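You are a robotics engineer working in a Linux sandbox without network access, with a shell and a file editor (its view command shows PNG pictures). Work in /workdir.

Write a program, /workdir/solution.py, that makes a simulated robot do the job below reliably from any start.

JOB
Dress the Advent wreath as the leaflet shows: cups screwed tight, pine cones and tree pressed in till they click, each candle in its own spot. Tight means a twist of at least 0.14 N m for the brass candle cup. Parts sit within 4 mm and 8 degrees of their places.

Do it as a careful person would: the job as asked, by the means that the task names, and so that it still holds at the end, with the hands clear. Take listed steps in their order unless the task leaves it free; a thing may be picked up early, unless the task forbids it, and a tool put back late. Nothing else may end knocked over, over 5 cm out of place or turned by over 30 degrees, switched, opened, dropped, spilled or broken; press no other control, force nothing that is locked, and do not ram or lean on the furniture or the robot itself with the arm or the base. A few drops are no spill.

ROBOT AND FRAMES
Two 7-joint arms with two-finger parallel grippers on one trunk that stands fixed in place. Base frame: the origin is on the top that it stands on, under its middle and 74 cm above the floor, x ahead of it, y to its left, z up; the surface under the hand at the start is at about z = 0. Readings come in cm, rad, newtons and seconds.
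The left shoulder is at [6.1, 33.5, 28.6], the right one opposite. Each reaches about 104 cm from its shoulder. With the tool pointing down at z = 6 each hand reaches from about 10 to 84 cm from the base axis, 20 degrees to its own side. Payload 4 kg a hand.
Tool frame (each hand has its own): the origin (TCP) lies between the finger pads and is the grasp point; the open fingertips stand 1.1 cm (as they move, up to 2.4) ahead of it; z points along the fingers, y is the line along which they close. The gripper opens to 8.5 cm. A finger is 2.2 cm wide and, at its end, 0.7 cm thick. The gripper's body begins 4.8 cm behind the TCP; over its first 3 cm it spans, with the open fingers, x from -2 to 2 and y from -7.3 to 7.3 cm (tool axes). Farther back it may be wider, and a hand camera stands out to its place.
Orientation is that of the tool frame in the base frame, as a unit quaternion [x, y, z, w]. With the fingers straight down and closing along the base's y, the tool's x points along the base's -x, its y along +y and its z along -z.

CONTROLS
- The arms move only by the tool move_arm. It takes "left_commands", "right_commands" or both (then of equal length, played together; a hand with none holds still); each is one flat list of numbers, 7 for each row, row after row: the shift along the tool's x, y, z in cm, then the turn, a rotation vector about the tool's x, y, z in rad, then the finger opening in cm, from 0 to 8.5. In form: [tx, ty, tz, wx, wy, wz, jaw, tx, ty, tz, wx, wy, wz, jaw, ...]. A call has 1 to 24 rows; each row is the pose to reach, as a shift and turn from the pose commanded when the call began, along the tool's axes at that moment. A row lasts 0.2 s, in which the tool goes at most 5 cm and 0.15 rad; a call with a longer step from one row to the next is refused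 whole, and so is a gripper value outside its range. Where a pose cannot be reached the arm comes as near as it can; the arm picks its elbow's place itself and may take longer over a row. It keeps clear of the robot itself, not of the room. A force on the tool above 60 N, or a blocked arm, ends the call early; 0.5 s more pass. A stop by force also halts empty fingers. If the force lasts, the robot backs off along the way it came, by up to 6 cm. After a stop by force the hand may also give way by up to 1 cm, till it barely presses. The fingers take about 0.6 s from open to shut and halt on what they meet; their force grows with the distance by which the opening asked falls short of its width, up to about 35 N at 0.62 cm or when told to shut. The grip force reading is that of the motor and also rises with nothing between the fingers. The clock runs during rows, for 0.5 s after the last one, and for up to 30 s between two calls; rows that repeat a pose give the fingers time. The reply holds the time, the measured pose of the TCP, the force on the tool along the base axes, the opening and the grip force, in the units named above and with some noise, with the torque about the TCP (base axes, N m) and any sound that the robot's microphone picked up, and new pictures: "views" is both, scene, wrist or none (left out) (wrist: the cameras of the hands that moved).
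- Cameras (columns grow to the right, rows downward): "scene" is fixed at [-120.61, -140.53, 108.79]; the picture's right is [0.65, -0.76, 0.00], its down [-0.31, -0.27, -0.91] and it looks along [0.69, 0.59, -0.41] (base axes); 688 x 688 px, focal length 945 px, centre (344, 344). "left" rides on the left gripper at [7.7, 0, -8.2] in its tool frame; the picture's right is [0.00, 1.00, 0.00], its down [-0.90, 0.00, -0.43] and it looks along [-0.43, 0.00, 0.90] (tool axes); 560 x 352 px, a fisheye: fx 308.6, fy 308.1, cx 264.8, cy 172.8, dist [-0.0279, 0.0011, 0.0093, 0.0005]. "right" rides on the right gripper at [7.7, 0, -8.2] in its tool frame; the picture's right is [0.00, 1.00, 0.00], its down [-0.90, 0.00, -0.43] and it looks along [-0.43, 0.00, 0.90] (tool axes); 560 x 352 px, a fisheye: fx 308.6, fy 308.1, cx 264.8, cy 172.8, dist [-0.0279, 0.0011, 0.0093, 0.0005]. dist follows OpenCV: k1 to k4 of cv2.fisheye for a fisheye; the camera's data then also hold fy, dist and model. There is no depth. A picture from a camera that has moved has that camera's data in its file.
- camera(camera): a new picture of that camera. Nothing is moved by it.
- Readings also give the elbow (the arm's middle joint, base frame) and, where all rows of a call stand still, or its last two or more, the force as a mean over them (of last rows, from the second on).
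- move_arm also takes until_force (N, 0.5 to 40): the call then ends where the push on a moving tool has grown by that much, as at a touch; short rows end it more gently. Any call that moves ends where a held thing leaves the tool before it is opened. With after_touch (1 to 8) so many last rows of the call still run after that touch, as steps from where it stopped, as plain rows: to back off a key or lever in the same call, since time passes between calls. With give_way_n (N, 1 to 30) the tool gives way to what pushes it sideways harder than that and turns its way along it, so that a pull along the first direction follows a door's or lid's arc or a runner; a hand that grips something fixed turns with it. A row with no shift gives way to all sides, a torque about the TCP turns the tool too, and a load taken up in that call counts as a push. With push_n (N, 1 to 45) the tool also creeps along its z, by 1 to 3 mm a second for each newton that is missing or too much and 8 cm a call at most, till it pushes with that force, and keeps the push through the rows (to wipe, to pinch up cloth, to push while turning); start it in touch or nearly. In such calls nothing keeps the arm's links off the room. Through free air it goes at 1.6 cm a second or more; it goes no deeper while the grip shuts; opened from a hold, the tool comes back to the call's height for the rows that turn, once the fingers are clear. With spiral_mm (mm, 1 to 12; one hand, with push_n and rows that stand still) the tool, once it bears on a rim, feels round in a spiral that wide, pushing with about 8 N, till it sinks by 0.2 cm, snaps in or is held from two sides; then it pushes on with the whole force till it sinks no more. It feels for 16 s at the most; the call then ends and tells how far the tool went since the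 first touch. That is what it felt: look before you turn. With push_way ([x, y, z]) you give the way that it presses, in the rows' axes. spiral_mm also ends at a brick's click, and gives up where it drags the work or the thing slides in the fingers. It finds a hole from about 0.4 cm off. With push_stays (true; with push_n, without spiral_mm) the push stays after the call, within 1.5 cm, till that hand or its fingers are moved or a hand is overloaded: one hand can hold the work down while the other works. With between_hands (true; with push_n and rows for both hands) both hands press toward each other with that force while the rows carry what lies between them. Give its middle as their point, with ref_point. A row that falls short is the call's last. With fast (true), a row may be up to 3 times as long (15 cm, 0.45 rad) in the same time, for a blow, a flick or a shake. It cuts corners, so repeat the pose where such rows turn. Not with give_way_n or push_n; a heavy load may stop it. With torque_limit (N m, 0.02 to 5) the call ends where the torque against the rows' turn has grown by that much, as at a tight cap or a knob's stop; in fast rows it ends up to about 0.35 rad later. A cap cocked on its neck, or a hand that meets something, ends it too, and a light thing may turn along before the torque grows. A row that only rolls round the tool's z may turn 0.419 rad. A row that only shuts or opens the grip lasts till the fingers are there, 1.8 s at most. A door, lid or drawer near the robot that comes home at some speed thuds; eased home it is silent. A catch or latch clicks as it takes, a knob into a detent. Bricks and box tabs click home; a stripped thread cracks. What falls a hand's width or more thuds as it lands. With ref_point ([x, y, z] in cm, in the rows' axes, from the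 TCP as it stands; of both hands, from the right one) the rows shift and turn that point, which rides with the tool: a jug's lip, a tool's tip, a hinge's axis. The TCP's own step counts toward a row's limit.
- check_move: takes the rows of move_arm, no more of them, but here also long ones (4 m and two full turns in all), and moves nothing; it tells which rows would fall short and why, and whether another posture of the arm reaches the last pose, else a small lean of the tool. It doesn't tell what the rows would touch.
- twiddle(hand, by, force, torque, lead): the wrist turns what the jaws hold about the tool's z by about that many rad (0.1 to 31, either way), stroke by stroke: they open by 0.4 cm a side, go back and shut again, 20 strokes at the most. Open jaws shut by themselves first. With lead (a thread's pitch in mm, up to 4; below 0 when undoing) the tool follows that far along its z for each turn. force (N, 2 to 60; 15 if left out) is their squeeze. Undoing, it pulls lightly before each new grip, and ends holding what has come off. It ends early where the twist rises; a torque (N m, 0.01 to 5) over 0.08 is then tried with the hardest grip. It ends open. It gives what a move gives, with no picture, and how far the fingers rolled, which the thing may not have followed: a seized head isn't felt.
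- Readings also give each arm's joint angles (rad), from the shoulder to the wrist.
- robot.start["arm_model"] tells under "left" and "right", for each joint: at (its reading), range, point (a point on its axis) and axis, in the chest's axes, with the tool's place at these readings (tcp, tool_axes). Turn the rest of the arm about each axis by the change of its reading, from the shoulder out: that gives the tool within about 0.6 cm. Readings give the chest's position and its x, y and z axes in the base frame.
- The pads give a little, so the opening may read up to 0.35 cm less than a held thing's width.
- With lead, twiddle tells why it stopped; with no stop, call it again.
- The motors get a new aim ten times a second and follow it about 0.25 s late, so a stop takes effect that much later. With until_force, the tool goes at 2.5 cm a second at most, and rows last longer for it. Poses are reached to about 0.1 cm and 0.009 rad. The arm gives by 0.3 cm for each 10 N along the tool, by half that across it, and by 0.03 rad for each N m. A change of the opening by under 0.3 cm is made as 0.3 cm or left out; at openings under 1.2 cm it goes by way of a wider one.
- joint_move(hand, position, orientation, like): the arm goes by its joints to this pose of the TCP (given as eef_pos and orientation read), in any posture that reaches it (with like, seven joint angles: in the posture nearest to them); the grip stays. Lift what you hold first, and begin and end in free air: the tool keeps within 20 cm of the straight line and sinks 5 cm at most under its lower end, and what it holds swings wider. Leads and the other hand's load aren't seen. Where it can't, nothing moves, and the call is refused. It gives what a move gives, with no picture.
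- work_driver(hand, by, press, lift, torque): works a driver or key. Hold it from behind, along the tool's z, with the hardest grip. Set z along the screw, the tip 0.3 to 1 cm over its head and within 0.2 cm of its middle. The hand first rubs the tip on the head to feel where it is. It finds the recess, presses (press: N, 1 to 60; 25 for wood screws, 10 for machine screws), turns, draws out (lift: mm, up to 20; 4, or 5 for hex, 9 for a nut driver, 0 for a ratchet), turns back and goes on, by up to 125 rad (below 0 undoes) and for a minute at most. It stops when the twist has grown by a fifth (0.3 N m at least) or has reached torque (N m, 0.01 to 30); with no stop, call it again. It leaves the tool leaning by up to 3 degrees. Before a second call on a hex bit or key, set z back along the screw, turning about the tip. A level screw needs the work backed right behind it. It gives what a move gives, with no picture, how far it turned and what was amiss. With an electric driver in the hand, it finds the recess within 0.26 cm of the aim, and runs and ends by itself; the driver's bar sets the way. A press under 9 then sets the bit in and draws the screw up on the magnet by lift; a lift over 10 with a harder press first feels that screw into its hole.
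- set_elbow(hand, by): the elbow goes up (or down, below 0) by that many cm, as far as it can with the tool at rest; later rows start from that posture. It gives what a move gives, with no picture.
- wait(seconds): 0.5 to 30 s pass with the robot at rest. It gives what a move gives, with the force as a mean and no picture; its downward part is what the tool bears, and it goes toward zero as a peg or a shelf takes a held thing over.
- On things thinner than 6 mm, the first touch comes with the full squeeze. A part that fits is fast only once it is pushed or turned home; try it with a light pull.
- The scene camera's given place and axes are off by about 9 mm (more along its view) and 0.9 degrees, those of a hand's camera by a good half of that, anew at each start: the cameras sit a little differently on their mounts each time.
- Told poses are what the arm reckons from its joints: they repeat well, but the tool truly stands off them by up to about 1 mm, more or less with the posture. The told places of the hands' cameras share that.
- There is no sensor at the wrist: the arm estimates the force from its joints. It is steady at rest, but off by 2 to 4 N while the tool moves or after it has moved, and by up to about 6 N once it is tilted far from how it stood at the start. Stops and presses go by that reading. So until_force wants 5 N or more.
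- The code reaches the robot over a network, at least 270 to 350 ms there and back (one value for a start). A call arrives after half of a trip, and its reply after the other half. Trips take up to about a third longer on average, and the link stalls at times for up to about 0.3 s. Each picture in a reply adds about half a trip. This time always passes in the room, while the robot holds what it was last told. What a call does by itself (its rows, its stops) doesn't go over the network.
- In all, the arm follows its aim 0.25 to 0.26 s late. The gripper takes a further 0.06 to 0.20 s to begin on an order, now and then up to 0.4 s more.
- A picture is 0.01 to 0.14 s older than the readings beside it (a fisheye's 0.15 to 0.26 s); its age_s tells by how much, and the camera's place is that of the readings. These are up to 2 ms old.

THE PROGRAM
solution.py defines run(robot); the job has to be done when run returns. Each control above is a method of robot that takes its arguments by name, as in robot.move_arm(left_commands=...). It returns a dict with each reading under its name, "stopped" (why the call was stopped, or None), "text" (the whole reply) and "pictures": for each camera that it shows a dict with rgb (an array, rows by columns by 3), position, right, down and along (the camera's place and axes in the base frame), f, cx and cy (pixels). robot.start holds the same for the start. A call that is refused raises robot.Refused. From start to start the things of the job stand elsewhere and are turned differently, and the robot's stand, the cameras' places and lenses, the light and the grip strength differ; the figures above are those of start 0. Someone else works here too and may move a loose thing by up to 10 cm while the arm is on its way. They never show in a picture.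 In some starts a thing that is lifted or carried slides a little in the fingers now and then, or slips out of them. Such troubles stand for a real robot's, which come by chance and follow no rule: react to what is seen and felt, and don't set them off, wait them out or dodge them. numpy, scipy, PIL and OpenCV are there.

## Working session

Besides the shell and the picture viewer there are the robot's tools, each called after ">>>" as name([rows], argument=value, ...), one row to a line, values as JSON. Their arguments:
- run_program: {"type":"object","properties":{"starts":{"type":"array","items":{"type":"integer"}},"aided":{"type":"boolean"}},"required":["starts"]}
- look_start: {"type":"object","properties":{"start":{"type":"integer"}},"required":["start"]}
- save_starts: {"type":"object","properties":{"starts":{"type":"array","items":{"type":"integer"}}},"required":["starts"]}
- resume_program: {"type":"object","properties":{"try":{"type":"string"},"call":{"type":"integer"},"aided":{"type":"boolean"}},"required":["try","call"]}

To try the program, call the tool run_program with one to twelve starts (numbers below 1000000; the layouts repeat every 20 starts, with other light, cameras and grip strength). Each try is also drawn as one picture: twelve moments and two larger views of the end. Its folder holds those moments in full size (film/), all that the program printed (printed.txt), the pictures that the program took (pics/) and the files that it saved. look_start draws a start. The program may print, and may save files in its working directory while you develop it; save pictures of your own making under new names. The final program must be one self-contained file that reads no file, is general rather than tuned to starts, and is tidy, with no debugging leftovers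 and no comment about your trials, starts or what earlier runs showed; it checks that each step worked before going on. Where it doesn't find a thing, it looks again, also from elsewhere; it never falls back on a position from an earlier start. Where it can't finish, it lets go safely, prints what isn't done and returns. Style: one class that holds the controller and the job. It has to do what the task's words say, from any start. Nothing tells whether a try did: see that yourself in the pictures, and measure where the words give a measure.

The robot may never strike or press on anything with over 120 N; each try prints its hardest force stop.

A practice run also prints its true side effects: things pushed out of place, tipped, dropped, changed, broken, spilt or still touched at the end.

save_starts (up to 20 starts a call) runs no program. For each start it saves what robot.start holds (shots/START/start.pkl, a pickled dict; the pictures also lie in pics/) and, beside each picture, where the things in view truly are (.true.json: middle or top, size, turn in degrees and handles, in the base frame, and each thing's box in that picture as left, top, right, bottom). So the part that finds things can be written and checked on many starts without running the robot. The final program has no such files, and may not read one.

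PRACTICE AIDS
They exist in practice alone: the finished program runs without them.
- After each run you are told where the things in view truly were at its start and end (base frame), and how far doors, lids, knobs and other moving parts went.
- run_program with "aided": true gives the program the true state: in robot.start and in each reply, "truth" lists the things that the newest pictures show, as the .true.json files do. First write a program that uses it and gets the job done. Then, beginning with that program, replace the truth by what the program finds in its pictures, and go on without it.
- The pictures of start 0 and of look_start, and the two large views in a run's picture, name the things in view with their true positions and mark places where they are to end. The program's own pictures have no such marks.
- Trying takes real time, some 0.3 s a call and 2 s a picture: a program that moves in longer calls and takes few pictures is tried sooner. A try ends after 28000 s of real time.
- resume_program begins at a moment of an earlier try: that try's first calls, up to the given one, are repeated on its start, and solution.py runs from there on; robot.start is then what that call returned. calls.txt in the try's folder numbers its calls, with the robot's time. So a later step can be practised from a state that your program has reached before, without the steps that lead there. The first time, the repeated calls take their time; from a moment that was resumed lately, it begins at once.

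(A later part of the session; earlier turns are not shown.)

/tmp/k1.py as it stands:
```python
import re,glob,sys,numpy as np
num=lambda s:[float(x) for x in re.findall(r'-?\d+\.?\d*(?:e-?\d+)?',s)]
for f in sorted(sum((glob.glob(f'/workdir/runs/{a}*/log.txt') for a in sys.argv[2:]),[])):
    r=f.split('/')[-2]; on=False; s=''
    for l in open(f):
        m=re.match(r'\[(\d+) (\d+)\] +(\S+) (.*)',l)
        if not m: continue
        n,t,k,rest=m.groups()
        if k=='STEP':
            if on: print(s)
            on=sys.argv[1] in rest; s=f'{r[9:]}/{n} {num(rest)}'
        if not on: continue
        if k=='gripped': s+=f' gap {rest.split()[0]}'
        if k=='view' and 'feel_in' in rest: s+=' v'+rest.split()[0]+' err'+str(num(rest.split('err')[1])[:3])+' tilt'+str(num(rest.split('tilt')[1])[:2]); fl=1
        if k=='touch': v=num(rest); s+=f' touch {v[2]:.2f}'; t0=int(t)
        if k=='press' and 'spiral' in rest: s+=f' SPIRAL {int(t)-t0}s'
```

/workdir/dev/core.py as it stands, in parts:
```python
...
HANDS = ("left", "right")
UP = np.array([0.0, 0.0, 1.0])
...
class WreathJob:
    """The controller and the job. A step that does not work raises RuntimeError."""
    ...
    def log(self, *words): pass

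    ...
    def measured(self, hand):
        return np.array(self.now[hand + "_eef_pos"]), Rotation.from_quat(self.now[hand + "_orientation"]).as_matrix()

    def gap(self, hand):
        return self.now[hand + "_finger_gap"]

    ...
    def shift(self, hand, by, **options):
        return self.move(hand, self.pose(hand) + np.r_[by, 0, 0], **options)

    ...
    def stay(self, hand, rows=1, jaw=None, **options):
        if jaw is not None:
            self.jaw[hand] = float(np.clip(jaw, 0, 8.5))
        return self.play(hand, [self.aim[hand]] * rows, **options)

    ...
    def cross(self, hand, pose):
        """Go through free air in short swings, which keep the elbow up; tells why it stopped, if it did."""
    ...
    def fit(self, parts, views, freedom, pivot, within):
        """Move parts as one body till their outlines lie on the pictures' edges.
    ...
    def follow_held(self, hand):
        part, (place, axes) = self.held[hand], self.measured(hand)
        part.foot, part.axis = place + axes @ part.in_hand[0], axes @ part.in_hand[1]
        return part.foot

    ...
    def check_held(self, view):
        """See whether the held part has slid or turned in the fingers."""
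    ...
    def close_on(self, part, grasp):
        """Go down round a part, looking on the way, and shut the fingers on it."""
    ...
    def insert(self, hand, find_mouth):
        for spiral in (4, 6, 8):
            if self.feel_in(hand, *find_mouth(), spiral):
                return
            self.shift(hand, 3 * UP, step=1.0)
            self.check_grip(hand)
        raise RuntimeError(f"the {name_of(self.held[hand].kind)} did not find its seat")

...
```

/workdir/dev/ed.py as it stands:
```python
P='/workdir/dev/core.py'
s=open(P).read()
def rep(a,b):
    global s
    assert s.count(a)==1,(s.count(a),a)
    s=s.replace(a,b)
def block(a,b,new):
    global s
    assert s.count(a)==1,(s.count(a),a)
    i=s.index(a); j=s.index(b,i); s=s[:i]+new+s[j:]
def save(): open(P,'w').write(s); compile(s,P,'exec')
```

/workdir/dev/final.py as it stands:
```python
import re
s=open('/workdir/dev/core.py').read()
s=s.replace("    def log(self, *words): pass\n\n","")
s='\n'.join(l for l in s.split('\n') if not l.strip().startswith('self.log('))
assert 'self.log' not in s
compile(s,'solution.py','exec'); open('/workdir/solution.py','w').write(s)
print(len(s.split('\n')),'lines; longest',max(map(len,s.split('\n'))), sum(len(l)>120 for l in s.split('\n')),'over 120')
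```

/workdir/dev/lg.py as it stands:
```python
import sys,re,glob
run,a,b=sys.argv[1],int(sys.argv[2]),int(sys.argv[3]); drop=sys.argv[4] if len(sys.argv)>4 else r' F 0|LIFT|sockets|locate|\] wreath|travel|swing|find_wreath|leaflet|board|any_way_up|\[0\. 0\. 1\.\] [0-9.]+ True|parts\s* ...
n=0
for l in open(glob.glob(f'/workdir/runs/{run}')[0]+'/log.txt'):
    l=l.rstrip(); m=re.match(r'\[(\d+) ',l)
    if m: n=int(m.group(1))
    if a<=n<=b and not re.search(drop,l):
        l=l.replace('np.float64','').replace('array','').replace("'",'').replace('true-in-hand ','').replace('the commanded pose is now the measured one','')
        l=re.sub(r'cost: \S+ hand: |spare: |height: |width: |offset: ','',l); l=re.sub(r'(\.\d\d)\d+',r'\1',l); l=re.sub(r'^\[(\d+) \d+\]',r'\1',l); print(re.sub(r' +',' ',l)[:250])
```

```bash
cd /workdir && cat > /tmp/e.py <<'E'
import sys; sys.path.insert(0,'/workdir/dev')
from ed import rep, save, block
block('''    def check_held(self, view):''','''    def close_on(''','''    def check_held(self, view):
        """See whether the held part has slid or turned in the fingers. A cone's scales may also set it askew."""
        part, (place, axes) = self.held[view.hand], view.tool
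        closing, aside, scaly = axes[:, 1], np.cross(axes[:, 1], UP), part.kind == "cone"
        freedom = [np.r_[.4 * UP, 0, 0, 0], np.r_[.1 * aside, 0, 0, 0], np.r_[.04 * closing, 0, 0, 0],
                   np.r_[0, 0, 0, .05 * closing], np.r_[0, 0, 0, (.045 if scaly else .03) * aside]]
        score = self.fit([part], [view], freedom, part.foot + part.grasp.height * part.axis, .35)[0]
        seen = (part.foot - place) @ axes, part.axis @ axes
        change = seen[0] - part.in_hand[0]
        self.log("held", part.kind, score, change, seen[1])
        if score > .25:
            moved, askew = np.linalg.norm(change) > .28, scaly and abs(change[1]) > .1
            part.in_hand = np.where((moved, moved or askew, moved), seen, part.in_hand)
        self.follow_held(view.hand)

''')
save()
E
python3 /tmp/e.py; cat dev/drops.py; grep -n "in_hand" dev/core.py | cut -c1-140; cat runs/032_start1000/pics/000_left.json
```

```text
class Drops(Dev):
    KINDS = ('cup', 'tree', 'cone', 'candle')
    def run(self):
        self.rng = np.random.default_rng(int(self.robot.start['pictures']['scene']['rgb'].sum()) % 100000)
        groups = dict(cup=STEPS[:4], tree=STEPS[4:5], cone=STEPS[5:9], candle=STEPS[9:])
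        self.marked = [groups[k][self.rng.integers(len(groups[k]))] for k in self.KINDS]
        self.step = None; skipped = []; fails = {}
        try:
            for hand in HANDS:
                self.rise_to(hand, 33); self.swing(hand, self.posture(hand, self.mirrored(hand, SURVEY[0])))
            for count in range(9):
                try:
                    self.survey(count)
                    for self.step in self.to_do():
                        if self.step[1] in [a for k, a in skipped if k == 'cup'] and self.step[0] in CANDLES or self.step in skipped: continue
                        self.log('STEP', self.step); self.install(*self.step)
                    break
                except (RuntimeError, self.robot.Refused) as trouble:
                    self.log('TROUBLE', trouble); print(self.robot.n, self.step, trouble)
                    fails[self.step] = fails.get(self.step, 0) + 1
                    if fails[self.step] > 2: skipped.append(self.step)
                    self.let_go()
            for hand in HANDS: self.park(hand)
            print('left', self.to_do())
        except Exception:
            note(traceback.format_exc())
        finally:
            pickle.dump(dict(views=self.views, mount=self.mount), open('log.pkl', 'wb'))
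    def travel(self, hand, pose):
        import sys
        if self.held[hand] and self.step in self.marked and sys._getframe(1).f_code.co_name == 'sight_seat':
            self.marked.remove(self.step); start = self.pose(hand); f = max(0, self.rng.uniform(-.2, .55))
            mid = np.r_[start[:2] + f * (pose[:2] - start[:2]), pose[2], start[3:]]
            mid[2] = max(start[2], pose[2]) + 2 if f else start[2] + self.rng.uniform(0, 7)
            if not self.reaches(hand, mid): mid = start
            super().travel(hand, mid)
            self.log('DROP', self.step, f, self.follow_held(hand))
            self.stay(hand, jaw=self.gap(hand) + 1); self.forget(hand); self.stay(hand, 8)
            raise RuntimeError('dropped on purpose')
        super().travel(hand, pose)


def run(robot):
    Drops(robot).run()
480:            foot, axis = part.in_hand
1013:    def holding_pose(self, in_hand, foot, yaw, lean=0.0):
1015:        own_foot, axis = in_hand
1019:    def best_seating(self, hand, in_hand, gap, goals, obstacles):
1023:            pose = self.holding_pose(in_hand, *goal)
1067:            in_hand = (part.foot - place) @ axes, part.axis @ axes
1068:            key = (grasp.hand, *np.round(np.ravel(in_hand), 1))
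1080:                seatings[key] = (self.best_seating(grasp.hand, in_hand, grasp.width, goals, obstacles) if goals
1139:        part.foot, part.axis = place + axes @ part.in_hand[0], axes @ part.in_hand[1]
1160:        change = seen[0] - part.in_hand[0]
1164:            part.in_hand = np.where((moved, moved or askew, moved), seen, part.in_hand)
1189:        part.in_hand = (part.foot - place) @ axes * squared, part.axis @ axes * squared
1259:        hand, (own_foot, axis), tilt = grasp.hand, part.in_hand, grasp.offset[4]
1277:            self.set_down(grasp.hand, self.holding_pose(part.in_hand, foot, yaw, lean))
1316:        seating = self.best_seating(hand, part.in_hand, self.gap(hand), goals, self.obstacles())
1318:        over = self.holding_pose(part.in_hand, self.spot(angle, MOUTH[part.kind] + 6), yaw)
1333:            return self.holding_pose(part.in_hand, mouth + height * UP, yaw)
{"position": [37.61, 8.2, 38.05], "right": [-0.0012, 1.0, -0.0003], "down": [0.9027, 0.0012, 0.4303], "along": [0.4303, 0.0002, -0.9027], "f": 308.6, "cx": 264.8, "cy": 172.8, "fy": 308.1, "dist": [-0.0279, 0.0011, 0.0093, 0.0005], "model": "fisheye", "age_s": 0.178}
```

```bash
cd /workdir && cat > dev/mix.py <<'E'


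def run(robot):
    (Dev if np.allclose(robot.start['pictures']['left']['position'], [37.61, 8.2, 38.05], atol=.05) else Drops)(robot).run()
E
./mk hooks drops mix
```

```text
(no output)
```

>>> run_program(starts=[1000,601,603,606,608,613,615], aided=true)

```text
start 1000: the program ran to its end; ended at 1386 s after 590 calls; force stops 0; side effects: none; picture: runs/034_start1000/film.png
truly, at the start (base frame, cm): fir wreath middle [33.2, 7.0, 2.6], turned -92.0 degrees; cream advent candle middle [24.9, 29.8, 6.2], turned -83.0 degrees; green advent candle middle [23.9, 37.3, 5.5], turned -83.0 degrees; pink advent candle middle [32.8, 30.9, 4.7], turned -83.0 degrees; red advent candle middle [31.8, 38.3, 4.0], turned -83.0 degrees; brass candle cup middle [20.7, -20.2, 3.5], turned -80.0 degrees; brass candle cup middle [22.0, -27.6, 3.5], turned -80.0 degrees; brass candle cup middle [28.6, -18.8, 3.5], turned -80.0 degrees; brass candle cup middle [29.9, -26.2, 3.5], turned -80.0 degrees; pine cone middle [37.0, -17.4, 3.2], turned -80.0 degrees; pine cone middle [38.3, -24.7, 3.2], turned -80.0 degrees; pine cone middle [39.6, -32.1, 3.2], turned -80.0 degrees; pine cone middle [31.2, -33.6, 3.2], turned -80.0 degrees; white wooden tree middle [40.7, 35.9, 5.9], turned -83.0 degrees; second wreath parts board middle [31.5, -26.9, 1.3], turned -80.0 degrees; wreath leaflet middle [61.5, 34.5, 13.3], turned -90.0 degrees
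truly, at the end (base frame, cm): fir wreath middle [33.3, 6.9, 2.6], turned -91.0 degrees; cream advent candle middle [38.8, 1.7, 11.0], turned -104.0 degrees; green advent candle middle [39.0, 11.9, 10.3], turned -157.0 degrees; pink advent candle middle [28.9, 12.1, 9.5], turned -113.0 degrees; red advent candle middle [28.6, 1.9, 8.8], turned 174.0 degrees; brass candle cup middle [38.8, 1.7, 5.3], turned -34.0 degrees; brass candle cup middle [39.0, 11.9, 5.3], turned -30.0 degrees; brass candle cup middle [28.6, 1.9, 5.3], turned -78.0 degrees; brass candle cup middle [28.8, 12.1, 5.3], turned -33.0 degrees; pine cone middle [33.7, -0.3, 3.8], turned -139.0 degrees; pine cone middle [41.0, 6.7, 3.8], turned -124.0 degrees; pine cone middle [26.6, 7.1, 3.8], turned -62.0 degrees; pine cone middle [34.0, 14.1, 3.8], turned 40.0 degrees; white wooden tree middle [33.8, 6.9, 6.5], turned -127.0 degrees; first wreath parts board middle [33.2, 39.5, 0.9], turned -83.0 degrees; second wreath parts board middle [31.5, -27.1, 1.3], turned -80.0 degrees
The wreath is dressed.
END 590

start 601: the program ran to its end; ended at 2175 s after 928 calls; force stops 0; side effects: none; picture: runs/034_start601/film.png
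truly, at the start (base frame, cm): fir wreath middle [34.1, 6.0, 2.6], turned -88.0 degrees; cream advent candle middle [25.6, 30.8, 6.2], turned -90.0 degrees; green advent candle middle [25.7, 38.3, 5.5], turned -90.0 degrees; pink advent candle middle [33.6, 30.7, 4.7], turned -90.0 degrees; red advent candle middle [33.7, 38.2, 4.0], turned -90.0 degrees; brass candle cup middle [22.4, -19.1, 3.5], turned -82.0 degrees; brass candle cup middle [23.4, -26.5, 3.5], turned -82.0 degrees; brass candle cup middle [30.3, -18.0, 3.5], turned -82.0 degrees; brass candle cup middle [31.3, -25.4, 3.5], turned -82.0 degrees; pine cone middle [38.7, -16.8, 3.2], turned -82.0 degrees; pine cone middle [39.8, -24.2, 3.2], turned -82.0 degrees; pine cone middle [40.8, -31.6, 3.2], turned -82.0 degrees; pine cone middle [32.4, -32.8, 3.2], turned -82.0 degrees; white wooden tree middle [42.2, 34.7, 5.9], turned -90.0 degrees; second wreath parts board middle [33.0, -26.2, 1.3], turned -82.0 degrees; wreath leaflet middle [62.0, 33.6, 13.3], turned -90.0 degrees
truly, at the end (base frame, cm): fir wreath middle [34.1, 5.8, 2.6], turned -89.0 degrees; cream advent candle middle [39.7, 0.8, 11.0], turned -120.0 degrees; green advent candle middle [39.6, 10.9, 10.3], turned 180.0 degrees; pink advent candle middle [29.4, 10.8, 9.5], turned -121.0 degrees; red advent candle middle [29.5, 0.6, 8.8], turned -63.0 degrees; brass candle cup middle [39.7, 0.8, 5.3], turned -110.0 degrees; brass candle cup middle [39.6, 11.0, 5.3], turned -36.0 degrees; brass candle cup middle [29.5, 0.7, 5.3], turned -80.0 degrees; brass candle cup middle [29.4, 10.8, 5.3], turned -33.0 degrees; pine cone middle [34.6, -1.4, 3.8], turned -142.0 degrees; pine cone middle [41.7, 5.9, 3.8], turned -139.0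 degrees; pine cone middle [27.3, 5.7, 3.8], turned -64.0 degrees; pine cone middle [34.4, 13.0, 3.8], turned -20.0 degrees; white wooden tree middle [34.5, 5.8, 6.5], turned -16.0 degrees; first wreath parts board middle [35.2, 39.2, 0.9], turned -90.0 degrees; second wreath parts board middle [33.0, -26.2, 1.3], turned -82.0 degrees
150 ('cup', 135) dropped on purpose
341 ('tree', None) dropped on purpose
522 ('cone', 180) dropped on purpose
697 ('red', 45) dropped on purpose
left []

start 603: the program ran to its end; ended at 2746 s after 1171 calls; force stops 0; side effects: none; picture: runs/034_start603/film.png
truly, at the start (base frame, cm): fir wreath middle [33.1, 7.0, 2.6], turned -93.0 degrees; cream advent candle middle [23.4, 30.0, 6.2], turned -90.0 degrees; green advent candle middle [23.4, 37.5, 5.5], turned -90.0 degrees; pink advent candle middle [31.4, 30.0, 4.7], turned -90.0 degrees; red advent candle middle [31.4, 37.5, 4.0], turned -90.0 degrees; brass candle cup middle [21.0, -15.9, 3.5], turned -93.0 degrees; brass candle cup middle [20.7, -23.3, 3.5], turned -93.0 degrees; brass candle cup middle [29.0, -16.2, 3.5], turned -93.0 degrees; brass candle cup middle [28.7, -23.7, 3.5], turned -93.0 degrees; pine cone middle [37.5, -16.6, 3.2], turned -93.0 degrees; pine cone middle [37.2, -24.1, 3.2], turned -93.0 degrees; pine cone middle [36.9, -31.6, 3.2], turned -93.0 degrees; pine cone middle [28.4, -31.2, 3.2], turned -93.0 degrees; white wooden tree middle [39.9, 34.0, 5.9], turned -90.0 degrees; second wreath parts board middle [30.2, -24.8, 1.3], turned -93.0 degrees; wreath leaflet middle [61.1, 36.1, 13.3], turned -86.0 degrees
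truly, at the end (base frame, cm): fir wreath middle [33.2, 7.0, 2.6], turned -93.0 degrees; cream advent candle middle [38.5, 1.7, 11.0], turned -120.0 degrees; green advent candle middle [53.2, -32.7, 1.1], turned -100.0 degrees; pink advent candle middle [28.9, 12.4, 9.5], turned -120.0 degrees; red advent candle middle [28.3, 2.2, 8.8], turned 176.0 degrees; brass candle cup middle [38.5, 1.7, 5.3], turned -45.0 degrees; brass candle cup middle [39.0, 11.8, 5.3], turned -45.0 degrees; brass candle cup middle [28.3, 2.2, 5.3], turned 38.0 degrees; brass candle cup middle [28.8, 12.4, 5.3], turned -46.0 degrees; pine cone middle [33.3, -0.2, 3.8], turned -138.0 degrees; pine cone middle [40.9, 6.6, 3.8], turned -162.0 degrees; pine cone middle [34.0, 14.2, 3.8], turned -93.0 degrees; pine cone middle [26.5, 7.4, 3.8], turned -107.0 degrees; white wooden tree middle [33.7, 7.0, 6.5], turned -126.0 degrees; first wreath parts board middle [32.9, 38.5, 0.9], turned -90.0 degrees; second wreath parts board middle [30.0, -24.8, 1.3], turned -92.0 degrees
117 ('cup', 45) dropped on purpose
401 ('tree', None) dropped on purpose
539 ('cone', 180) dropped on purpose
908 ('green', 225) dropped on purpose
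[1020 2407] LOST green
1020 ('green', 225) a part slipped out of the right hand
[1089 2588] LOST green
1089 ('green', 225) a part slipped out of the right hand
left [('green', 225)]

start 606: the program ran to its end; ended at 1903 s after 848 calls; force stops 0; side effects: none; picture: runs/034_start606/film.png
truly, at the start (base frame, cm): fir wreath middle [32.8, 5.3, 2.6], turned -90.0 degrees; cream advent candle middle [24.1, 31.2, 6.2], turned -84.0 degrees; green advent candle middle [23.4, 38.7, 5.5], turned -84.0 degrees; pink advent candle middle [32.1, 32.0, 4.7], turned -84.0 degrees; red advent candle middle [31.3, 39.5, 4.0], turned -84.0 degrees; brass candle cup middle [24.3, -17.4, 3.5], turned -105.0 degrees; brass candle cup middle [22.4, -24.6, 3.5], turned -105.0 degrees; brass candle cup middle [32.0, -19.5, 3.5], turned -105.0 degrees; brass candle cup middle [30.1, -26.7, 3.5], turned -105.0 degrees; pine cone middle [40.3, -21.7, 3.2], turned -105.0 degrees; pine cone middle [38.3, -28.9, 3.2], turned -105.0 degrees; pine cone middle [36.4, -36.2, 3.2], turned -105.0 degrees; pine cone middle [28.2, -34.0, 3.2], turned -105.0 degrees; white wooden tree middle [40.1, 36.8, 5.9], turned -84.0 degrees; second wreath parts board middle [31.3, -28.1, 1.3], turned -105.0 degrees; wreath leaflet middle [61.1, 37.7, 13.3], turned -89.0 degrees
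truly, at the end (base frame, cm): fir wreath middle [32.8, 5.3, 2.6], turned -90.0 degrees; cream advent candle middle [38.4, 0.2, 11.0], turned -115.0 degrees; green advent candle middle [38.4, 10.4, 10.3], turned -83.0 degrees; pink advent candle middle [28.3, 10.4, 9.5], turned -114.0 degrees; red advent candle middle [28.2, 0.2, 8.8], turned 171.0 degrees; brass candle cup middle [28.2, 0.2, 5.3], turned -102.0 degrees; brass candle cup middle [28.2, 10.4, 5.3], turned -59.0 degrees; brass candle cup middle [38.4, 0.2, 5.3], turned -102.0 degrees; brass candle cup middle [38.4, 10.3, 5.3], turned 9.0 degrees; pine cone middle [33.3, -1.9, 3.8], turned -105.0 degrees; pine cone middle [40.5, 5.3, 3.8], turned 65.0 degrees; pine cone middle [33.3, 12.5, 3.8], turned 15.0 degrees; pine cone middle [26.1, 5.3, 3.8], turned 105.0 degrees; white wooden tree middle [33.3, 5.3, 6.5], turned -165.0 degrees; first wreath parts board middle [32.7, 40.6, 0.9], turned -84.0 degrees; second wreath parts board middle [31.3, -28.1, 1.3], turned -105.0 degrees
205 ('cup', 225) dropped on purpose
333 ('tree', None) dropped on purpose
463 ('cone', 180) dropped on purpose
744 ('green', 225) dropped on purpose
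left []

start 608: the program ran to its end; ended at 1952 s after 846 calls; force stops 0; side effects: none; picture: runs/034_start608/film.png
truly, at the start (base frame, cm): fir wreath middle [31.8, 6.9, 2.6], turned -87.0 degrees; cream advent candle middle [23.3, 29.8, 6.2], turned -93.0 degrees; green advent candle middle [23.6, 37.3, 5.5], turned -93.0 degrees; pink advent candle middle [31.3, 29.4, 4.7], turned -93.0 degrees; red advent candle middle [31.6, 36.9, 4.0], turned -93.0 degrees; brass candle cup middle [23.0, -15.5, 3.5], turned -88.0 degrees; brass candle cup middle [23.2, -22.9, 3.5], turned -88.0 degrees; brass candle cup middle [31.0, -15.2, 3.5], turned -88.0 degrees; brass candle cup middle [31.2, -22.7, 3.5], turned -88.0 degrees; pine cone middle [39.5, -15.0, 3.2], turned -88.0 degrees; pine cone middle [39.7, -22.5, 3.2], turned -88.0 degrees; pine cone middle [39.9, -29.9, 3.2], turned -88.0 degrees; pine cone middle [31.4, -30.2, 3.2], turned -88.0 degrees; white wooden tree middle [40.0, 33.0, 5.9], turned -93.0 degrees; second wreath parts board middle [32.7, -23.7, 1.3], turned -88.0 degrees; wreath leaflet middle [61.1, 30.5, 13.3], turned -91.0 degrees
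truly, at the end (base frame, cm): fir wreath middle [31.9, 6.9, 2.6], turned -88.0 degrees; cream advent candle middle [37.7, 2.1, 11.0], turned -123.0 degrees; green advent candle middle [37.3, 12.2, 10.3], turned -164.0 degrees; pink advent candle middle [27.1, 11.8, 9.5], turned -155.0 degrees; red advent candle middle [27.5, 1.6, 8.8], turned 162.0 degrees; brass candle cup middle [37.7, 2.1, 5.3], turned -42.0 degrees; brass candle cup middle [37.3, 12.3, 5.3], turned -62.0 degrees; brass candle cup middle [27.5, 1.7, 5.3], turned -87.0 degrees; brass candle cup middle [27.1, 11.8, 5.3], turned -73.0 degrees; pine cone middle [32.7, -0.2, 3.8], turned -152.0 degrees; pine cone middle [39.6, 7.3, 3.8], turned -132.0 degrees; pine cone middle [32.1, 14.2, 3.8], turned -71.0 degrees; pine cone middle [25.2, 6.6, 3.8], turned -62.0 degrees; white wooden tree middle [32.4, 7.0, 6.5], turned 19.0 degrees; first wreath parts board middle [33.2, 37.8, 0.9], turned -93.0 degrees; second wreath parts board middle [32.7, -23.7, 1.3], turned -88.0 degrees
214 ('cup', 225) dropped on purpose
313 ('tree', None) dropped on purpose
468 ('cone', 90) dropped on purpose
702 ('pink', 315) dropped on purpose
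left []

start 613: the program ran to its end; ended at 1835 s after 818 calls; force stops 0; side effects: none; picture: runs/034_start613/film.png
truly, at the start (base frame, cm): fir wreath middle [33.2, 6.3, 2.6], turned -90.0 degrees; cream advent candle middle [24.1, 31.6, 6.2], turned -93.0 degrees; green advent candle middle [24.4, 39.1, 5.5], turned -93.0 degrees; pink advent candle middle [32.0, 31.2, 4.7], turned -93.0 degrees; red advent candle middle [32.4, 38.7, 4.0], turned -93.0 degrees; brass candle cup middle [27.2, -19.6, 3.5], turned -95.0 degrees; brass candle cup middle [26.5, -27.1, 3.5], turned -95.0 degrees; brass candle cup middle [35.1, -20.3, 3.5], turned -95.0 degrees; brass candle cup middle [34.4, -27.8, 3.5], turned -95.0 degrees; pine cone middle [43.6, -21.1, 3.2], turned -95.0 degrees; pine cone middle [42.9, -28.6, 3.2], turned -95.0 degrees; pine cone middle [42.2, -36.1, 3.2], turned -95.0 degrees; pine cone middle [33.7, -35.3, 3.2], turned -95.0 degrees; white wooden tree middle [40.7, 34.7, 5.9], turned -93.0 degrees; second wreath parts board middle [35.8, -28.9, 1.3], turned -95.0 degrees; wreath leaflet middle [60.9, 33.5, 13.3], turned -89.0 degrees
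truly, at the end (base frame, cm): fir wreath middle [33.1, 6.3, 2.6], turned -90.0 degrees; cream advent candle middle [38.7, 1.2, 11.0], turned -123.0 degrees; green advent candle middle [38.7, 11.4, 10.3], turned -133.0 degrees; pink advent candle middle [28.5, 11.4, 9.5], turned -123.0 degrees; red advent candle middle [28.5, 1.1, 8.8], turned 162.0 degrees; brass candle cup middle [38.7, 1.2, 5.3], turned -139.0 degrees; brass candle cup middle [38.7, 11.4, 5.3], turned -51.0 degrees; brass candle cup middle [28.5, 1.2, 5.3], turned -76.0 degrees; brass candle cup middle [28.5, 11.3, 5.3], turned 4.0 degrees; pine cone middle [33.6, -0.9, 3.8], turned -107.0 degrees; pine cone middle [40.8, 6.3, 3.8], turned -80.0 degrees; pine cone middle [33.6, 13.5, 3.8], turned -121.0 degrees; pine cone middle [26.4, 6.2, 3.8], turned -22.0 degrees; white wooden tree middle [33.6, 6.3, 6.5], turned 169.0 degrees; first wreath parts board middle [34.0, 39.6, 0.9], turned -93.0 degrees; second wreath parts board middle [35.8, -29.0, 1.3], turned -95.0 degrees
184 ('cup', 315) dropped on purpose
328 ('tree', None) dropped on purpose
535 ('cone', 270) dropped on purpose
705 ('green', 225) dropped on purpose
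left []

start 615: the program ran to its end; ended at 2334 s after 1004 calls; force stops 0; side effects: none; picture: runs/034_start615/film.png
truly, at the start (base frame, cm): fir wreath middle [35.0, 6.5, 2.6], turned -90.0 degrees; cream advent candle middle [26.1, 30.7, 6.2], turned -82.0 degrees; green advent candle middle [25.0, 38.1, 5.5], turned -82.0 degrees; pink advent candle middle [34.0, 31.9, 4.7], turned -82.0 degrees; red advent candle middle [32.9, 39.3, 4.0], turned -82.0 degrees; brass candle cup middle [22.0, -17.8, 3.5], turned -96.0 degrees; brass candle cup middle [21.2, -25.3, 3.5], turned -96.0 degrees; brass candle cup middle [29.9, -18.6, 3.5], turned -96.0 degrees; brass candle cup middle [29.1, -26.1, 3.5], turned -96.0 degrees; pine cone middle [38.4, -19.5, 3.2], turned -96.0 degrees; pine cone middle [37.6, -27.0, 3.2], turned -96.0 degrees; pine cone middle [36.8, -34.5, 3.2], turned -96.0 degrees; pine cone middle [28.3, -33.6, 3.2], turned -96.0 degrees; white wooden tree middle [41.8, 37.1, 5.9], turned -82.0 degrees; second wreath parts board middle [30.5, -27.2, 1.3], turned -96.0 degrees; wreath leaflet middle [62.4, 34.2, 13.3], turned -90.0 degrees
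truly, at the end (base frame, cm): fir wreath middle [35.1, 6.4, 2.6], turned -90.0 degrees; cream advent candle middle [40.6, 1.3, 11.0], turned -143.0 degrees; green advent candle middle [40.7, 11.4, 10.3], turned -172.0 degrees; pink advent candle middle [30.5, 11.5, 9.5], turned -112.0 degrees; red advent candle middle [30.4, 1.3, 8.8], turned -171.0 degrees; brass candle cup middle [40.6, 1.3, 5.3], turned -49.0 degrees; brass candle cup middle [40.7, 11.5, 5.3], turned -67.0 degrees; brass candle cup middle [30.4, 1.3, 5.3], turned -81.0 degrees; brass candle cup middle [30.5, 11.5, 5.3], turned 112.0 degrees; pine cone middle [35.5, -0.8, 3.8], turned -99.0 degrees; pine cone middle [42.8, 6.4, 3.8], turned -86.0 degrees; pine cone middle [35.6, 13.6, 3.8], turned -164.0 degrees; pine cone middle [28.4, 6.4, 3.8], turned -57.0 degrees; white wooden tree middle [35.6, 6.4, 6.5], turned -162.0 degrees; first wreath parts board middle [34.2, 40.5, 0.9], turned -82.0 degrees; second wreath parts board middle [30.5, -27.2, 1.3], turned -96.0 degrees
188 ('cup', 315) dropped on purpose
442 ('tree', None) dropped on purpose
633 ('cone', 270) dropped on purpose
923 ('cream', 135) dropped on purpose
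left []
```

```bash
cd /workdir && python3 dev/final.py && cp dev/core.py dev/core_v12.py; python3 /tmp/k1.py cone 034_start1000; grep "held cone" runs/034_start1000/log.txt | cut -c1-100; python3 dev/lg.py 034_start603 900 1095 'swing|travel|parts|board|leaflet|sockets|wreath| F ' | cut -c1-290
```

```text
1458 lines; longest 120 0 over 120
1000/286 [90.0] gap 3.12 v54 err[-0.03, 0.08, -0.01] tilt[0.0, 0.0] touch 2.22 SPIRAL 8s
1000/324 [180.0] gap 3.12 v59 err[-0.02, 0.04, -0.01] tilt[0.0, 0.0] touch 2.23 SPIRAL 3s
1000/353 [0.0] gap 3.12 v64 err[-0.01, -0.01, -0.15] tilt[3.0, 0.0] touch 2.05 SPIRAL 4s
1000/385 [270.0] gap 3.12 v69 err[-0.13, -0.03, -0.0] tilt[1.0, 0.0] touch 2.25 SPIRAL 3s
[312 912] held cone 0.45 [-0.04 -0.04  0.01] [-0.    0.02 -1.  ]
[314 914] held cone 0.47 [ 0.03 -0.02  0.03] [-0.02  0.02 -1.  ]
[345 972] held cone 0.38 [-0.02 -0.   -0.09] [-0.    0.01 -1.  ]
[347 974] held cone 0.5 [ 0.02 -0.04 -0.01] [-0.01  0.01 -1.  ]
[374 1017] held cone 0.45 [-0.04 -0.14 -0.08] [-0.    0.05 -1.  ]
[376 1020] held cone 0.44 [-0.01 -0.02 -0.1 ] [-0.01  0.06 -1.  ]
[408 1071] held cone 0.4 [-0.05  0.04 -0.02] [-0.12 -0.01 -0.99]
[410 1073] held cone 0.41 [-0.05  0.05 -0.04] [-0.12 -0.01 -0.99]
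903 LIFT green left 1.6 1.1 0.6
906 DROP (green, 225) 0.42 [29.9 26.58 14.97]
 HEARD 907 thud
908 TROUBLE dropped on purpose
947 home red 0.75 [-0. -0.01 -0.14 0.01 0. 0. ]
947 home pink 0.73 [-0. 0.02 -0.1 -0. 0. 0. ]
947 any_way_up green [19.76 27.46 4.02] [-0.16 -0.94 -0.32] 0.61 upright 0.06
947 any_way_up green [19.76 27.46 4.03] [-0.16 -0.94 -0.31] 0.61 upright 0.06
 cream [23.39 29.93 0.2 ] [0. 0. 1.] 0.55 True
 green [19.76 27.46 4.02] [-0.16 -0.94 -0.32] 0.61 False
947 STEP (green, 225)
967 any_way_up green [19.69 27.47 3.86] [-0.14 -0.94 -0.3 ] 0.64 upright 0.11
967 examined green [19.69 27.47 3.86] [-0.14 -0.94 -0.3 ] 0.64
967 stopovers 0 144 0 None
967 stopovers 1.57 98 -1.37 0.27
967 ways clear_away -5.0 turn_over -2.9 drag -8.0
967 plan green [19.69 27.47 3.86] [-0.14 -0.94 -0.3 ] {left, 7.9, 2.19, risk: 0.2, [-1.23, -8.09, -0.8, -1.72, 0.39], 1.8, merit: -1.37, goal: (([ 45.75, -17. , 1.1 ]), (0.0), 1.57)}
972 locate green 0.55 [ 0. -0.]
974 locate green 0.25 [-0.02 0. ]
976 gripped 2.21 at [18.44 19.38 3.06 -1.72 0.39]
977 LIFT green left 0 2.3 1.3
1010 any_way_up green [ 45.56 -17.17 1.14] [1. 0. 0.] 0.55 upright 0.05
1010 examined green [ 45.56 -17.17 1.14] [1. 0. 0.] 0.55
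1010 stopovers 0 144 0 -2.26
1010 stopovers 1.57 98 -1.37 2.36
1010 ways pick -2.1 clear_away -5.0 turn_over -2.9 drag -8.0
1010 plan green [ 45.56 -17.17 1.14] [1. 0. 0.] {right, 7.9, 2.19, risk: 0.89, [8.66, 0.01, 1.84, 0.0, 0.39], 1.8, merit: -2.1, goal: (([39.01, 11.87, 5. ]), (2.35), 0)}
1015 locate green 0.34 [0. 0.02]
1017 locate green 0.07 [0. 0.01]
1018 gripped 2.21 at [ 54.22 -17.14 2.99 0. 0.39]
1019 LIFT green right 0 -1.6 -1.2
 STOP 1020 move_arm stopped in row 5 (right hand): the held thing left the tool; 
1020 LOST green
1020 TROUBLE a part slipped out of the right hand
1062 home red 0.76 [ 0.01 -0.02 -0.09 0. 0.01 0. ]
1062 home pink 0.73 [-0. 0.01 -0.03 -0. 0. 0. ]
1062 any_way_up green [ 49.4 -17.08 1.22] [ 1. -0.01 -0.01] 0.55 upright 0.1
 cream [23.41 29.91 0.2 ] [0. 0. 1.] 0.54 True
 green [ 49.4 -17.08 1.22] [ 1. -0.01 -0.01] 0.55 False
1062 STEP (green, 225)
1078 any_way_up green [ 49.32 -17.01 1.17] [ 1. -0.01 0. ] 0.57 upright 0.06
1078 examined green [ 49.32 -17.01 1.17] [ 1. -0.01 0. ] 0.57
1078 stopovers 0 144 0 -4.38
1078 stopovers 1.57 98 -1.37 2.36
1078 ways clear_away -5.0 turn_over -2.9 drag -8.0
1078 plan green [ 49.32 -17.01 1.17] [ 1. -0.01 0. ] {right, 7.9, 2.19, risk: 0.2, [7.9, -0.06, 1.71, -0.01, 0.0], 1.8, merit: -1.37, goal: (([ 45.75, -33. , 1.1 ]), (0.0), 1.57)}
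1083 locate green 0.49 [0. 0.01]
1085 locate green 0.21 [0. 0.01]
1086 gripped 2.21 at [ 57.22 -17.07 2.87 -0.01 0. ]
1087 LIFT green right 0 -0.7 -1.9
 STOP 1089 joint_move stopped (right hand): the held thing left the tool; 
1089 LOST green
1089 TROUBLE a part slipped out of the right hand
```

```bash
cd /workdir && grep -n -E "HEARD|STOP" runs/034_start603/log.txt | tail -6 | cut -c1-160; python3 dev/lg.py 034_start603 1086 1135 'parts|board|leaflet|sockets|wreath| F |home' | cut -c1-130 | head -9; grep -h "any_way_up green" runs/034_start603/log.txt | tail -1; for r in runs/031_* runs/034_*; do grep -E "plan (red|pink|green|cream)|LOST (red|pink|green|cream)" $r/log.txt | grep -v "\[0. 0. 1.\]" | sed -E "s/.*\] plan ([a-z]+) \[[^]]*\] (\[[^]]*\]).*'height': ([0-9.]+).*'risk': ([0-9.]+), 'offset': (\[[^]]*\]).*/\1 \2 h\3 r\4 \5/" | sed "s/^/${r: -3} /"; done
```

```text
679:   STOP 780 move_arm stopped in row 2 (right hand): it sank and bears again, or is held from two sides; the commanded pose is now the measured one
680:   HEARD 780 snap
708:   HEARD 819 snap
780:   HEARD 907 thud
885:   STOP 1020 move_arm stopped in row 5 (right hand): the held thing left the tool; the commanded pose is now the measured one
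953:   STOP 1089 joint_move stopped (right hand): the held thing left the tool; the commanded pose is now the measured one
1086 gripped 2.21 at [ 57.22 -17.07 2.87 -0.01 0. ]
1087 LIFT green right 0 -0.7 -1.9
1087 travel right [ 53.67 -33. 6.79 0. 0. ] height 6.79 score 1.8
1088 swing right [ 53.67 -33. 6.79]
 STOP 1089 joint_move stopped (right hand): the held thing left the tool; 
1089 LOST green
1089 TROUBLE a part slipped out of the right hand
1090 travel right [ 25. -46. 33. -0.6 0. ] height 33.0 score 1.8
1091 swing right [ 41.97 -41.71 35.17]
[1130 2667]   any_way_up green [ 48.05 -31.85   1.21] [ 0.99 -0.17 -0.01] 0.51 upright 0.05
601 red [0.13 0.99 0.01] h4.9 r0.2 [0.66, 4.86, 1.76, 1.44, 0.0]
601 red [ 0.5  -0.87  0.01] h4.9 r0.91 [2.84, -4.9, 1.89, 2.1, -0.39]
603 green [-0.14 -0.94 -0.3 ] h7.9 r0.2 [-1.23, -8.09, -0.8, -1.72, 0.39]
603 green [1. 0. 0.] h7.9 r0.89 [8.66, 0.01, 1.84, 0.0, 0.39]
603 [1020 2407] LOST green
603 green [ 1.   -0.01  0.  ] h7.9 r0.2 [7.9, -0.06, 1.71, -0.01, 0.0]
603 [1089 2588] LOST green
```

```bash
cd /workdir && cat > /tmp/k8.py <<'E'
import re,glob,sys,numpy as np
num=lambda s:[float(x) for x in re.findall(r'-?\d+\.?\d*(?:e-?\d+)?',s)]
T={'red':7.5,'pink':9,'green':10.5,'cream':12}
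for f in sorted(glob.glob('/workdir/runs/0[123]*/log.txt')):
    s=None
    for l in open(f):
        m=re.match(r"\[(\d+) \d+\] plan (red|pink|green|cream) (\[.*?\]) (\[.*?\]).*'height': ([\d.]+).*'offset': (\[.*?\])",l)
        if m or 'STEP' in l:
            if s: print(s)
            s=None
        if m and abs(num(m[4])[2])<.7:
            o=num(m[6]); s=f"{f.split('/')[-2]}/{m[1]} {m[2]} z{num(m[3])[2]} az{num(m[4])[2]} lever {float(m[5])-T[m[2]]/2:.1f} dz {o[2]} tilt {o[4]}"
        elif s and ('LOST' in l or 'left the tool' in l): s+=' LOST'
        elif s and 'true-in-hand' in l and 'err' not in s: s+=' '+l[l.index('err'):].strip()
        elif s and 'gripped' in l: s+=' gap'+l.split('gripped')[1].split()[0]
    if s: print(s)
E
python3 /tmp/k8.py
```

```text
014_start45/818 green z0.86 az0.62 lever 2.7 dz 6.62 tilt 0.0 gap2.2 err [0.05 0.   0.11] tilt 0 vs 0 gap 2.2
015_start50/1496 red z0.92 az0.39 lever 1.2 dz 3.55 tilt 0.26 gap2.21
015_start50/1521 red z2.92 az0.01 lever 1.2 dz 1.75 tilt -0.52 gap2.15 err [0.13 0.01 0.03] tilt 0 vs 0 gap 2.15
015_start58/1207 red z3.46 az0.01 lever 1.2 dz 1.96 tilt 0.26 gap2.16
015_start59/920 cream z5.92 az-0.05 lever 3.4 dz 1.49 tilt 0.13 gap2.18
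034_start601/757 red z2.79 az0.01 lever 1.2 dz 1.76 tilt 0.0 gap2.17
034_start601/798 red z2.9 az0.01 lever 1.2 dz 1.89 tilt -0.39 gap2.17 err [ 0.05 -0.05  0.15] tilt 1 vs 0 gap 2.17
034_start603/967 green z3.86 az-0.3 lever 2.7 dz -0.8 tilt 0.39 gap2.21
034_start603/1010 green z1.14 az0.0 lever 2.7 dz 1.84 tilt 0.39 gap2.21 LOST LOST
034_start603/1078 green z1.17 az0.0 lever 2.7 dz 1.71 tilt 0.0 gap2.21 LOST LOST
```

```bash
cd /workdir && grep BIG runs/034_start603/log.txt | cut -c1-130 | head; cat > dev/lie.py <<'E'


np.set_printoptions(precision=2, suppress=True, linewidth=200)
def run(robot):
    J = WreathJob.__new__(WreathJob); hand = 'right'
    J.robot = robot; J.now = robot.wait(seconds=.5); J.heard = ''
    J.jaw = {'left': 8.5, 'right': 4.}; J.aim = {h: J.measured(h) for h in HANDS}; J.held = {h: None for h in HANDS}
    J.arm = {h: SimpleNamespace(shoulder=np.array([6.1, s * 33.5, 28.58]), links=np.array([42.08, 31.43, 30.95]), side=s) for h, s in zip(HANDS, (1, -1))}
    def tell(what):
        r = robot.camera(camera=hand); p = J.measured(hand)[0]
        t = [t for t in r['truth'] if t['name'].startswith('green')][0]
        print(what, p, t['centre'] - p, t['tilt'], J.gap(hand), J.now['right_finger_force'], J.now['stopped'], J.heard)
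    tell('open'); J.stay(hand, jaw=0); tell('shut')
    for rise in (.5, 2, 2, 3, 4):
        J.shift(hand, rise * UP, step=1.0); tell(rise)
    J.stay(hand, 15); tell('wait')
    J.shift(hand, 14 * UP); tell('fast')
E
./mk lie
```

```text
(no output)
```

>>> resume_program(try="034_start603", call=1085, aided=true)

```text
start 603: the program ran to its end; ended at 2602 s after 18 calls; force stops 0; side effects: wreath candle1 is still touched; picture: runs/035_start603/film.png
truly, at the start (base frame, cm): fir wreath middle [33.1, 7.0, 2.6], turned -93.0 degrees; cream advent candle middle [23.4, 30.0, 6.2], turned -90.0 degrees; green advent candle middle [23.4, 37.5, 5.5], turned -90.0 degrees; pink advent candle middle [31.4, 30.0, 4.7], turned -90.0 degrees; red advent candle middle [31.4, 37.5, 4.0], turned -90.0 degrees; brass candle cup middle [21.0, -15.9, 3.5], turned -93.0 degrees; brass candle cup middle [20.7, -23.3, 3.5], turned -93.0 degrees; brass candle cup middle [29.0, -16.2, 3.5], turned -93.0 degrees; brass candle cup middle [28.7, -23.7, 3.5], turned -93.0 degrees; pine cone middle [37.5, -16.6, 3.2], turned -93.0 degrees; pine cone middle [37.2, -24.1, 3.2], turned -93.0 degrees; pine cone middle [36.9, -31.6, 3.2], turned -93.0 degrees; pine cone middle [28.4, -31.2, 3.2], turned -93.0 degrees; white wooden tree middle [39.9, 34.0, 5.9], turned -90.0 degrees; second wreath parts board middle [30.2, -24.8, 1.3], turned -93.0 degrees; wreath leaflet middle [61.1, 36.1, 13.3], turned -86.0 degrees
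truly, at the end (base frame, cm): fir wreath middle [33.2, 7.0, 2.6], turned -93.0 degrees; cream advent candle middle [23.4, 30.0, 6.2], turned -90.0 degrees; green advent candle middle [54.9, -17.1, 24.3], turned -134.0 degrees; pink advent candle middle [28.9, 12.4, 9.5], turned -120.0 degrees; red advent candle middle [28.3, 2.2, 8.8], turned 176.0 degrees; brass candle cup middle [38.5, 1.7, 5.3], turned -45.0 degrees; brass candle cup middle [39.0, 11.8, 5.3], turned -45.0 degrees; brass candle cup middle [28.3, 2.2, 5.3], turned 38.0 degrees; brass candle cup middle [28.8, 12.4, 5.3], turned -46.0 degrees; pine cone middle [33.3, -0.2, 3.8], turned -138.0 degrees; pine cone middle [40.9, 6.6, 3.8], turned -162.0 degrees; pine cone middle [34.0, 14.2, 3.8], turned -93.0 degrees; pine cone middle [26.5, 7.4, 3.8], turned -107.0 degrees; white wooden tree middle [33.7, 7.0, 6.5], turned -126.0 degrees; first wreath parts board middle [32.9, 38.5, 0.9], turned -90.0 degrees; second wreath parts board middle [30.0, -24.8, 1.3], turned -92.0 degrees
open [ 57.23 -17.06   2.86] [-2.63 -0.04 -1.76] 90 4.05 0.0 None 
shut [ 57.23 -17.06   2.86] [-2.63 -0.04 -1.76] 90 2.21 42.3 None 
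0.5 [ 57.27 -17.08   3.4 ] [-2.67 -0.02 -1.8 ] 90 2.21 42.7 None 
2 [ 57.23 -17.15   5.36] [-2.63  0.05 -1.76] 90 2.21 43.0 None 
2 [ 57.26 -17.07   7.4 ] [-2.46 -0.03 -4.  ] 61 2.21 0.0 None 
3 [ 57.21 -17.11  10.36] [-2.41 -0.09 -3.96] 61 2.21 42.7 None 
4 [ 57.31 -17.1   14.36] [-2.51  0.   -3.96] 61 2.21 42.9 None 
wait [ 57.3  -17.08  14.36] [-2.5  -0.02 -3.96] 61 2.21 43.0 None 
fast [ 57.26 -17.07  28.39] [-2.36 -0.03 -3.99] 61 2.21 42.9 None
```

```bash
cd /workdir && python3 dev/final.py && cp solution.py dev/final_v12.py; grep -n -E "truth|open\(|pickle|\.log\b|start [0-9]|print\(" solution.py
```

```text
1458 lines; longest 120 0 over 120
209:    logs = np.log(rgb + np.float32(10))
626:                seen &= self.in_the_open(view.place + (points - view.place) / (1 - points[..., 2:] / view.place[2]))
841:    def in_the_open(self, points, margin=2):
909:            if part.score > least and self.missing(part.kind) and apart and self.in_the_open(middle_of(part), -1):
928:        free = self.in_the_open(points) & (points[..., 2] > self.floor(points) + .3)
1078:        points = GRID[self.in_the_open(GRID[..., None, :] + 9 * circle(UP, 8)).all(axis=2)]
1443:                print("Looking again:", trouble)
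1451:            print("Not done:", ", ".join(name_of(kind) for kind, _ in self.to_do()))
1453:            print("The wreath is dressed.")
```

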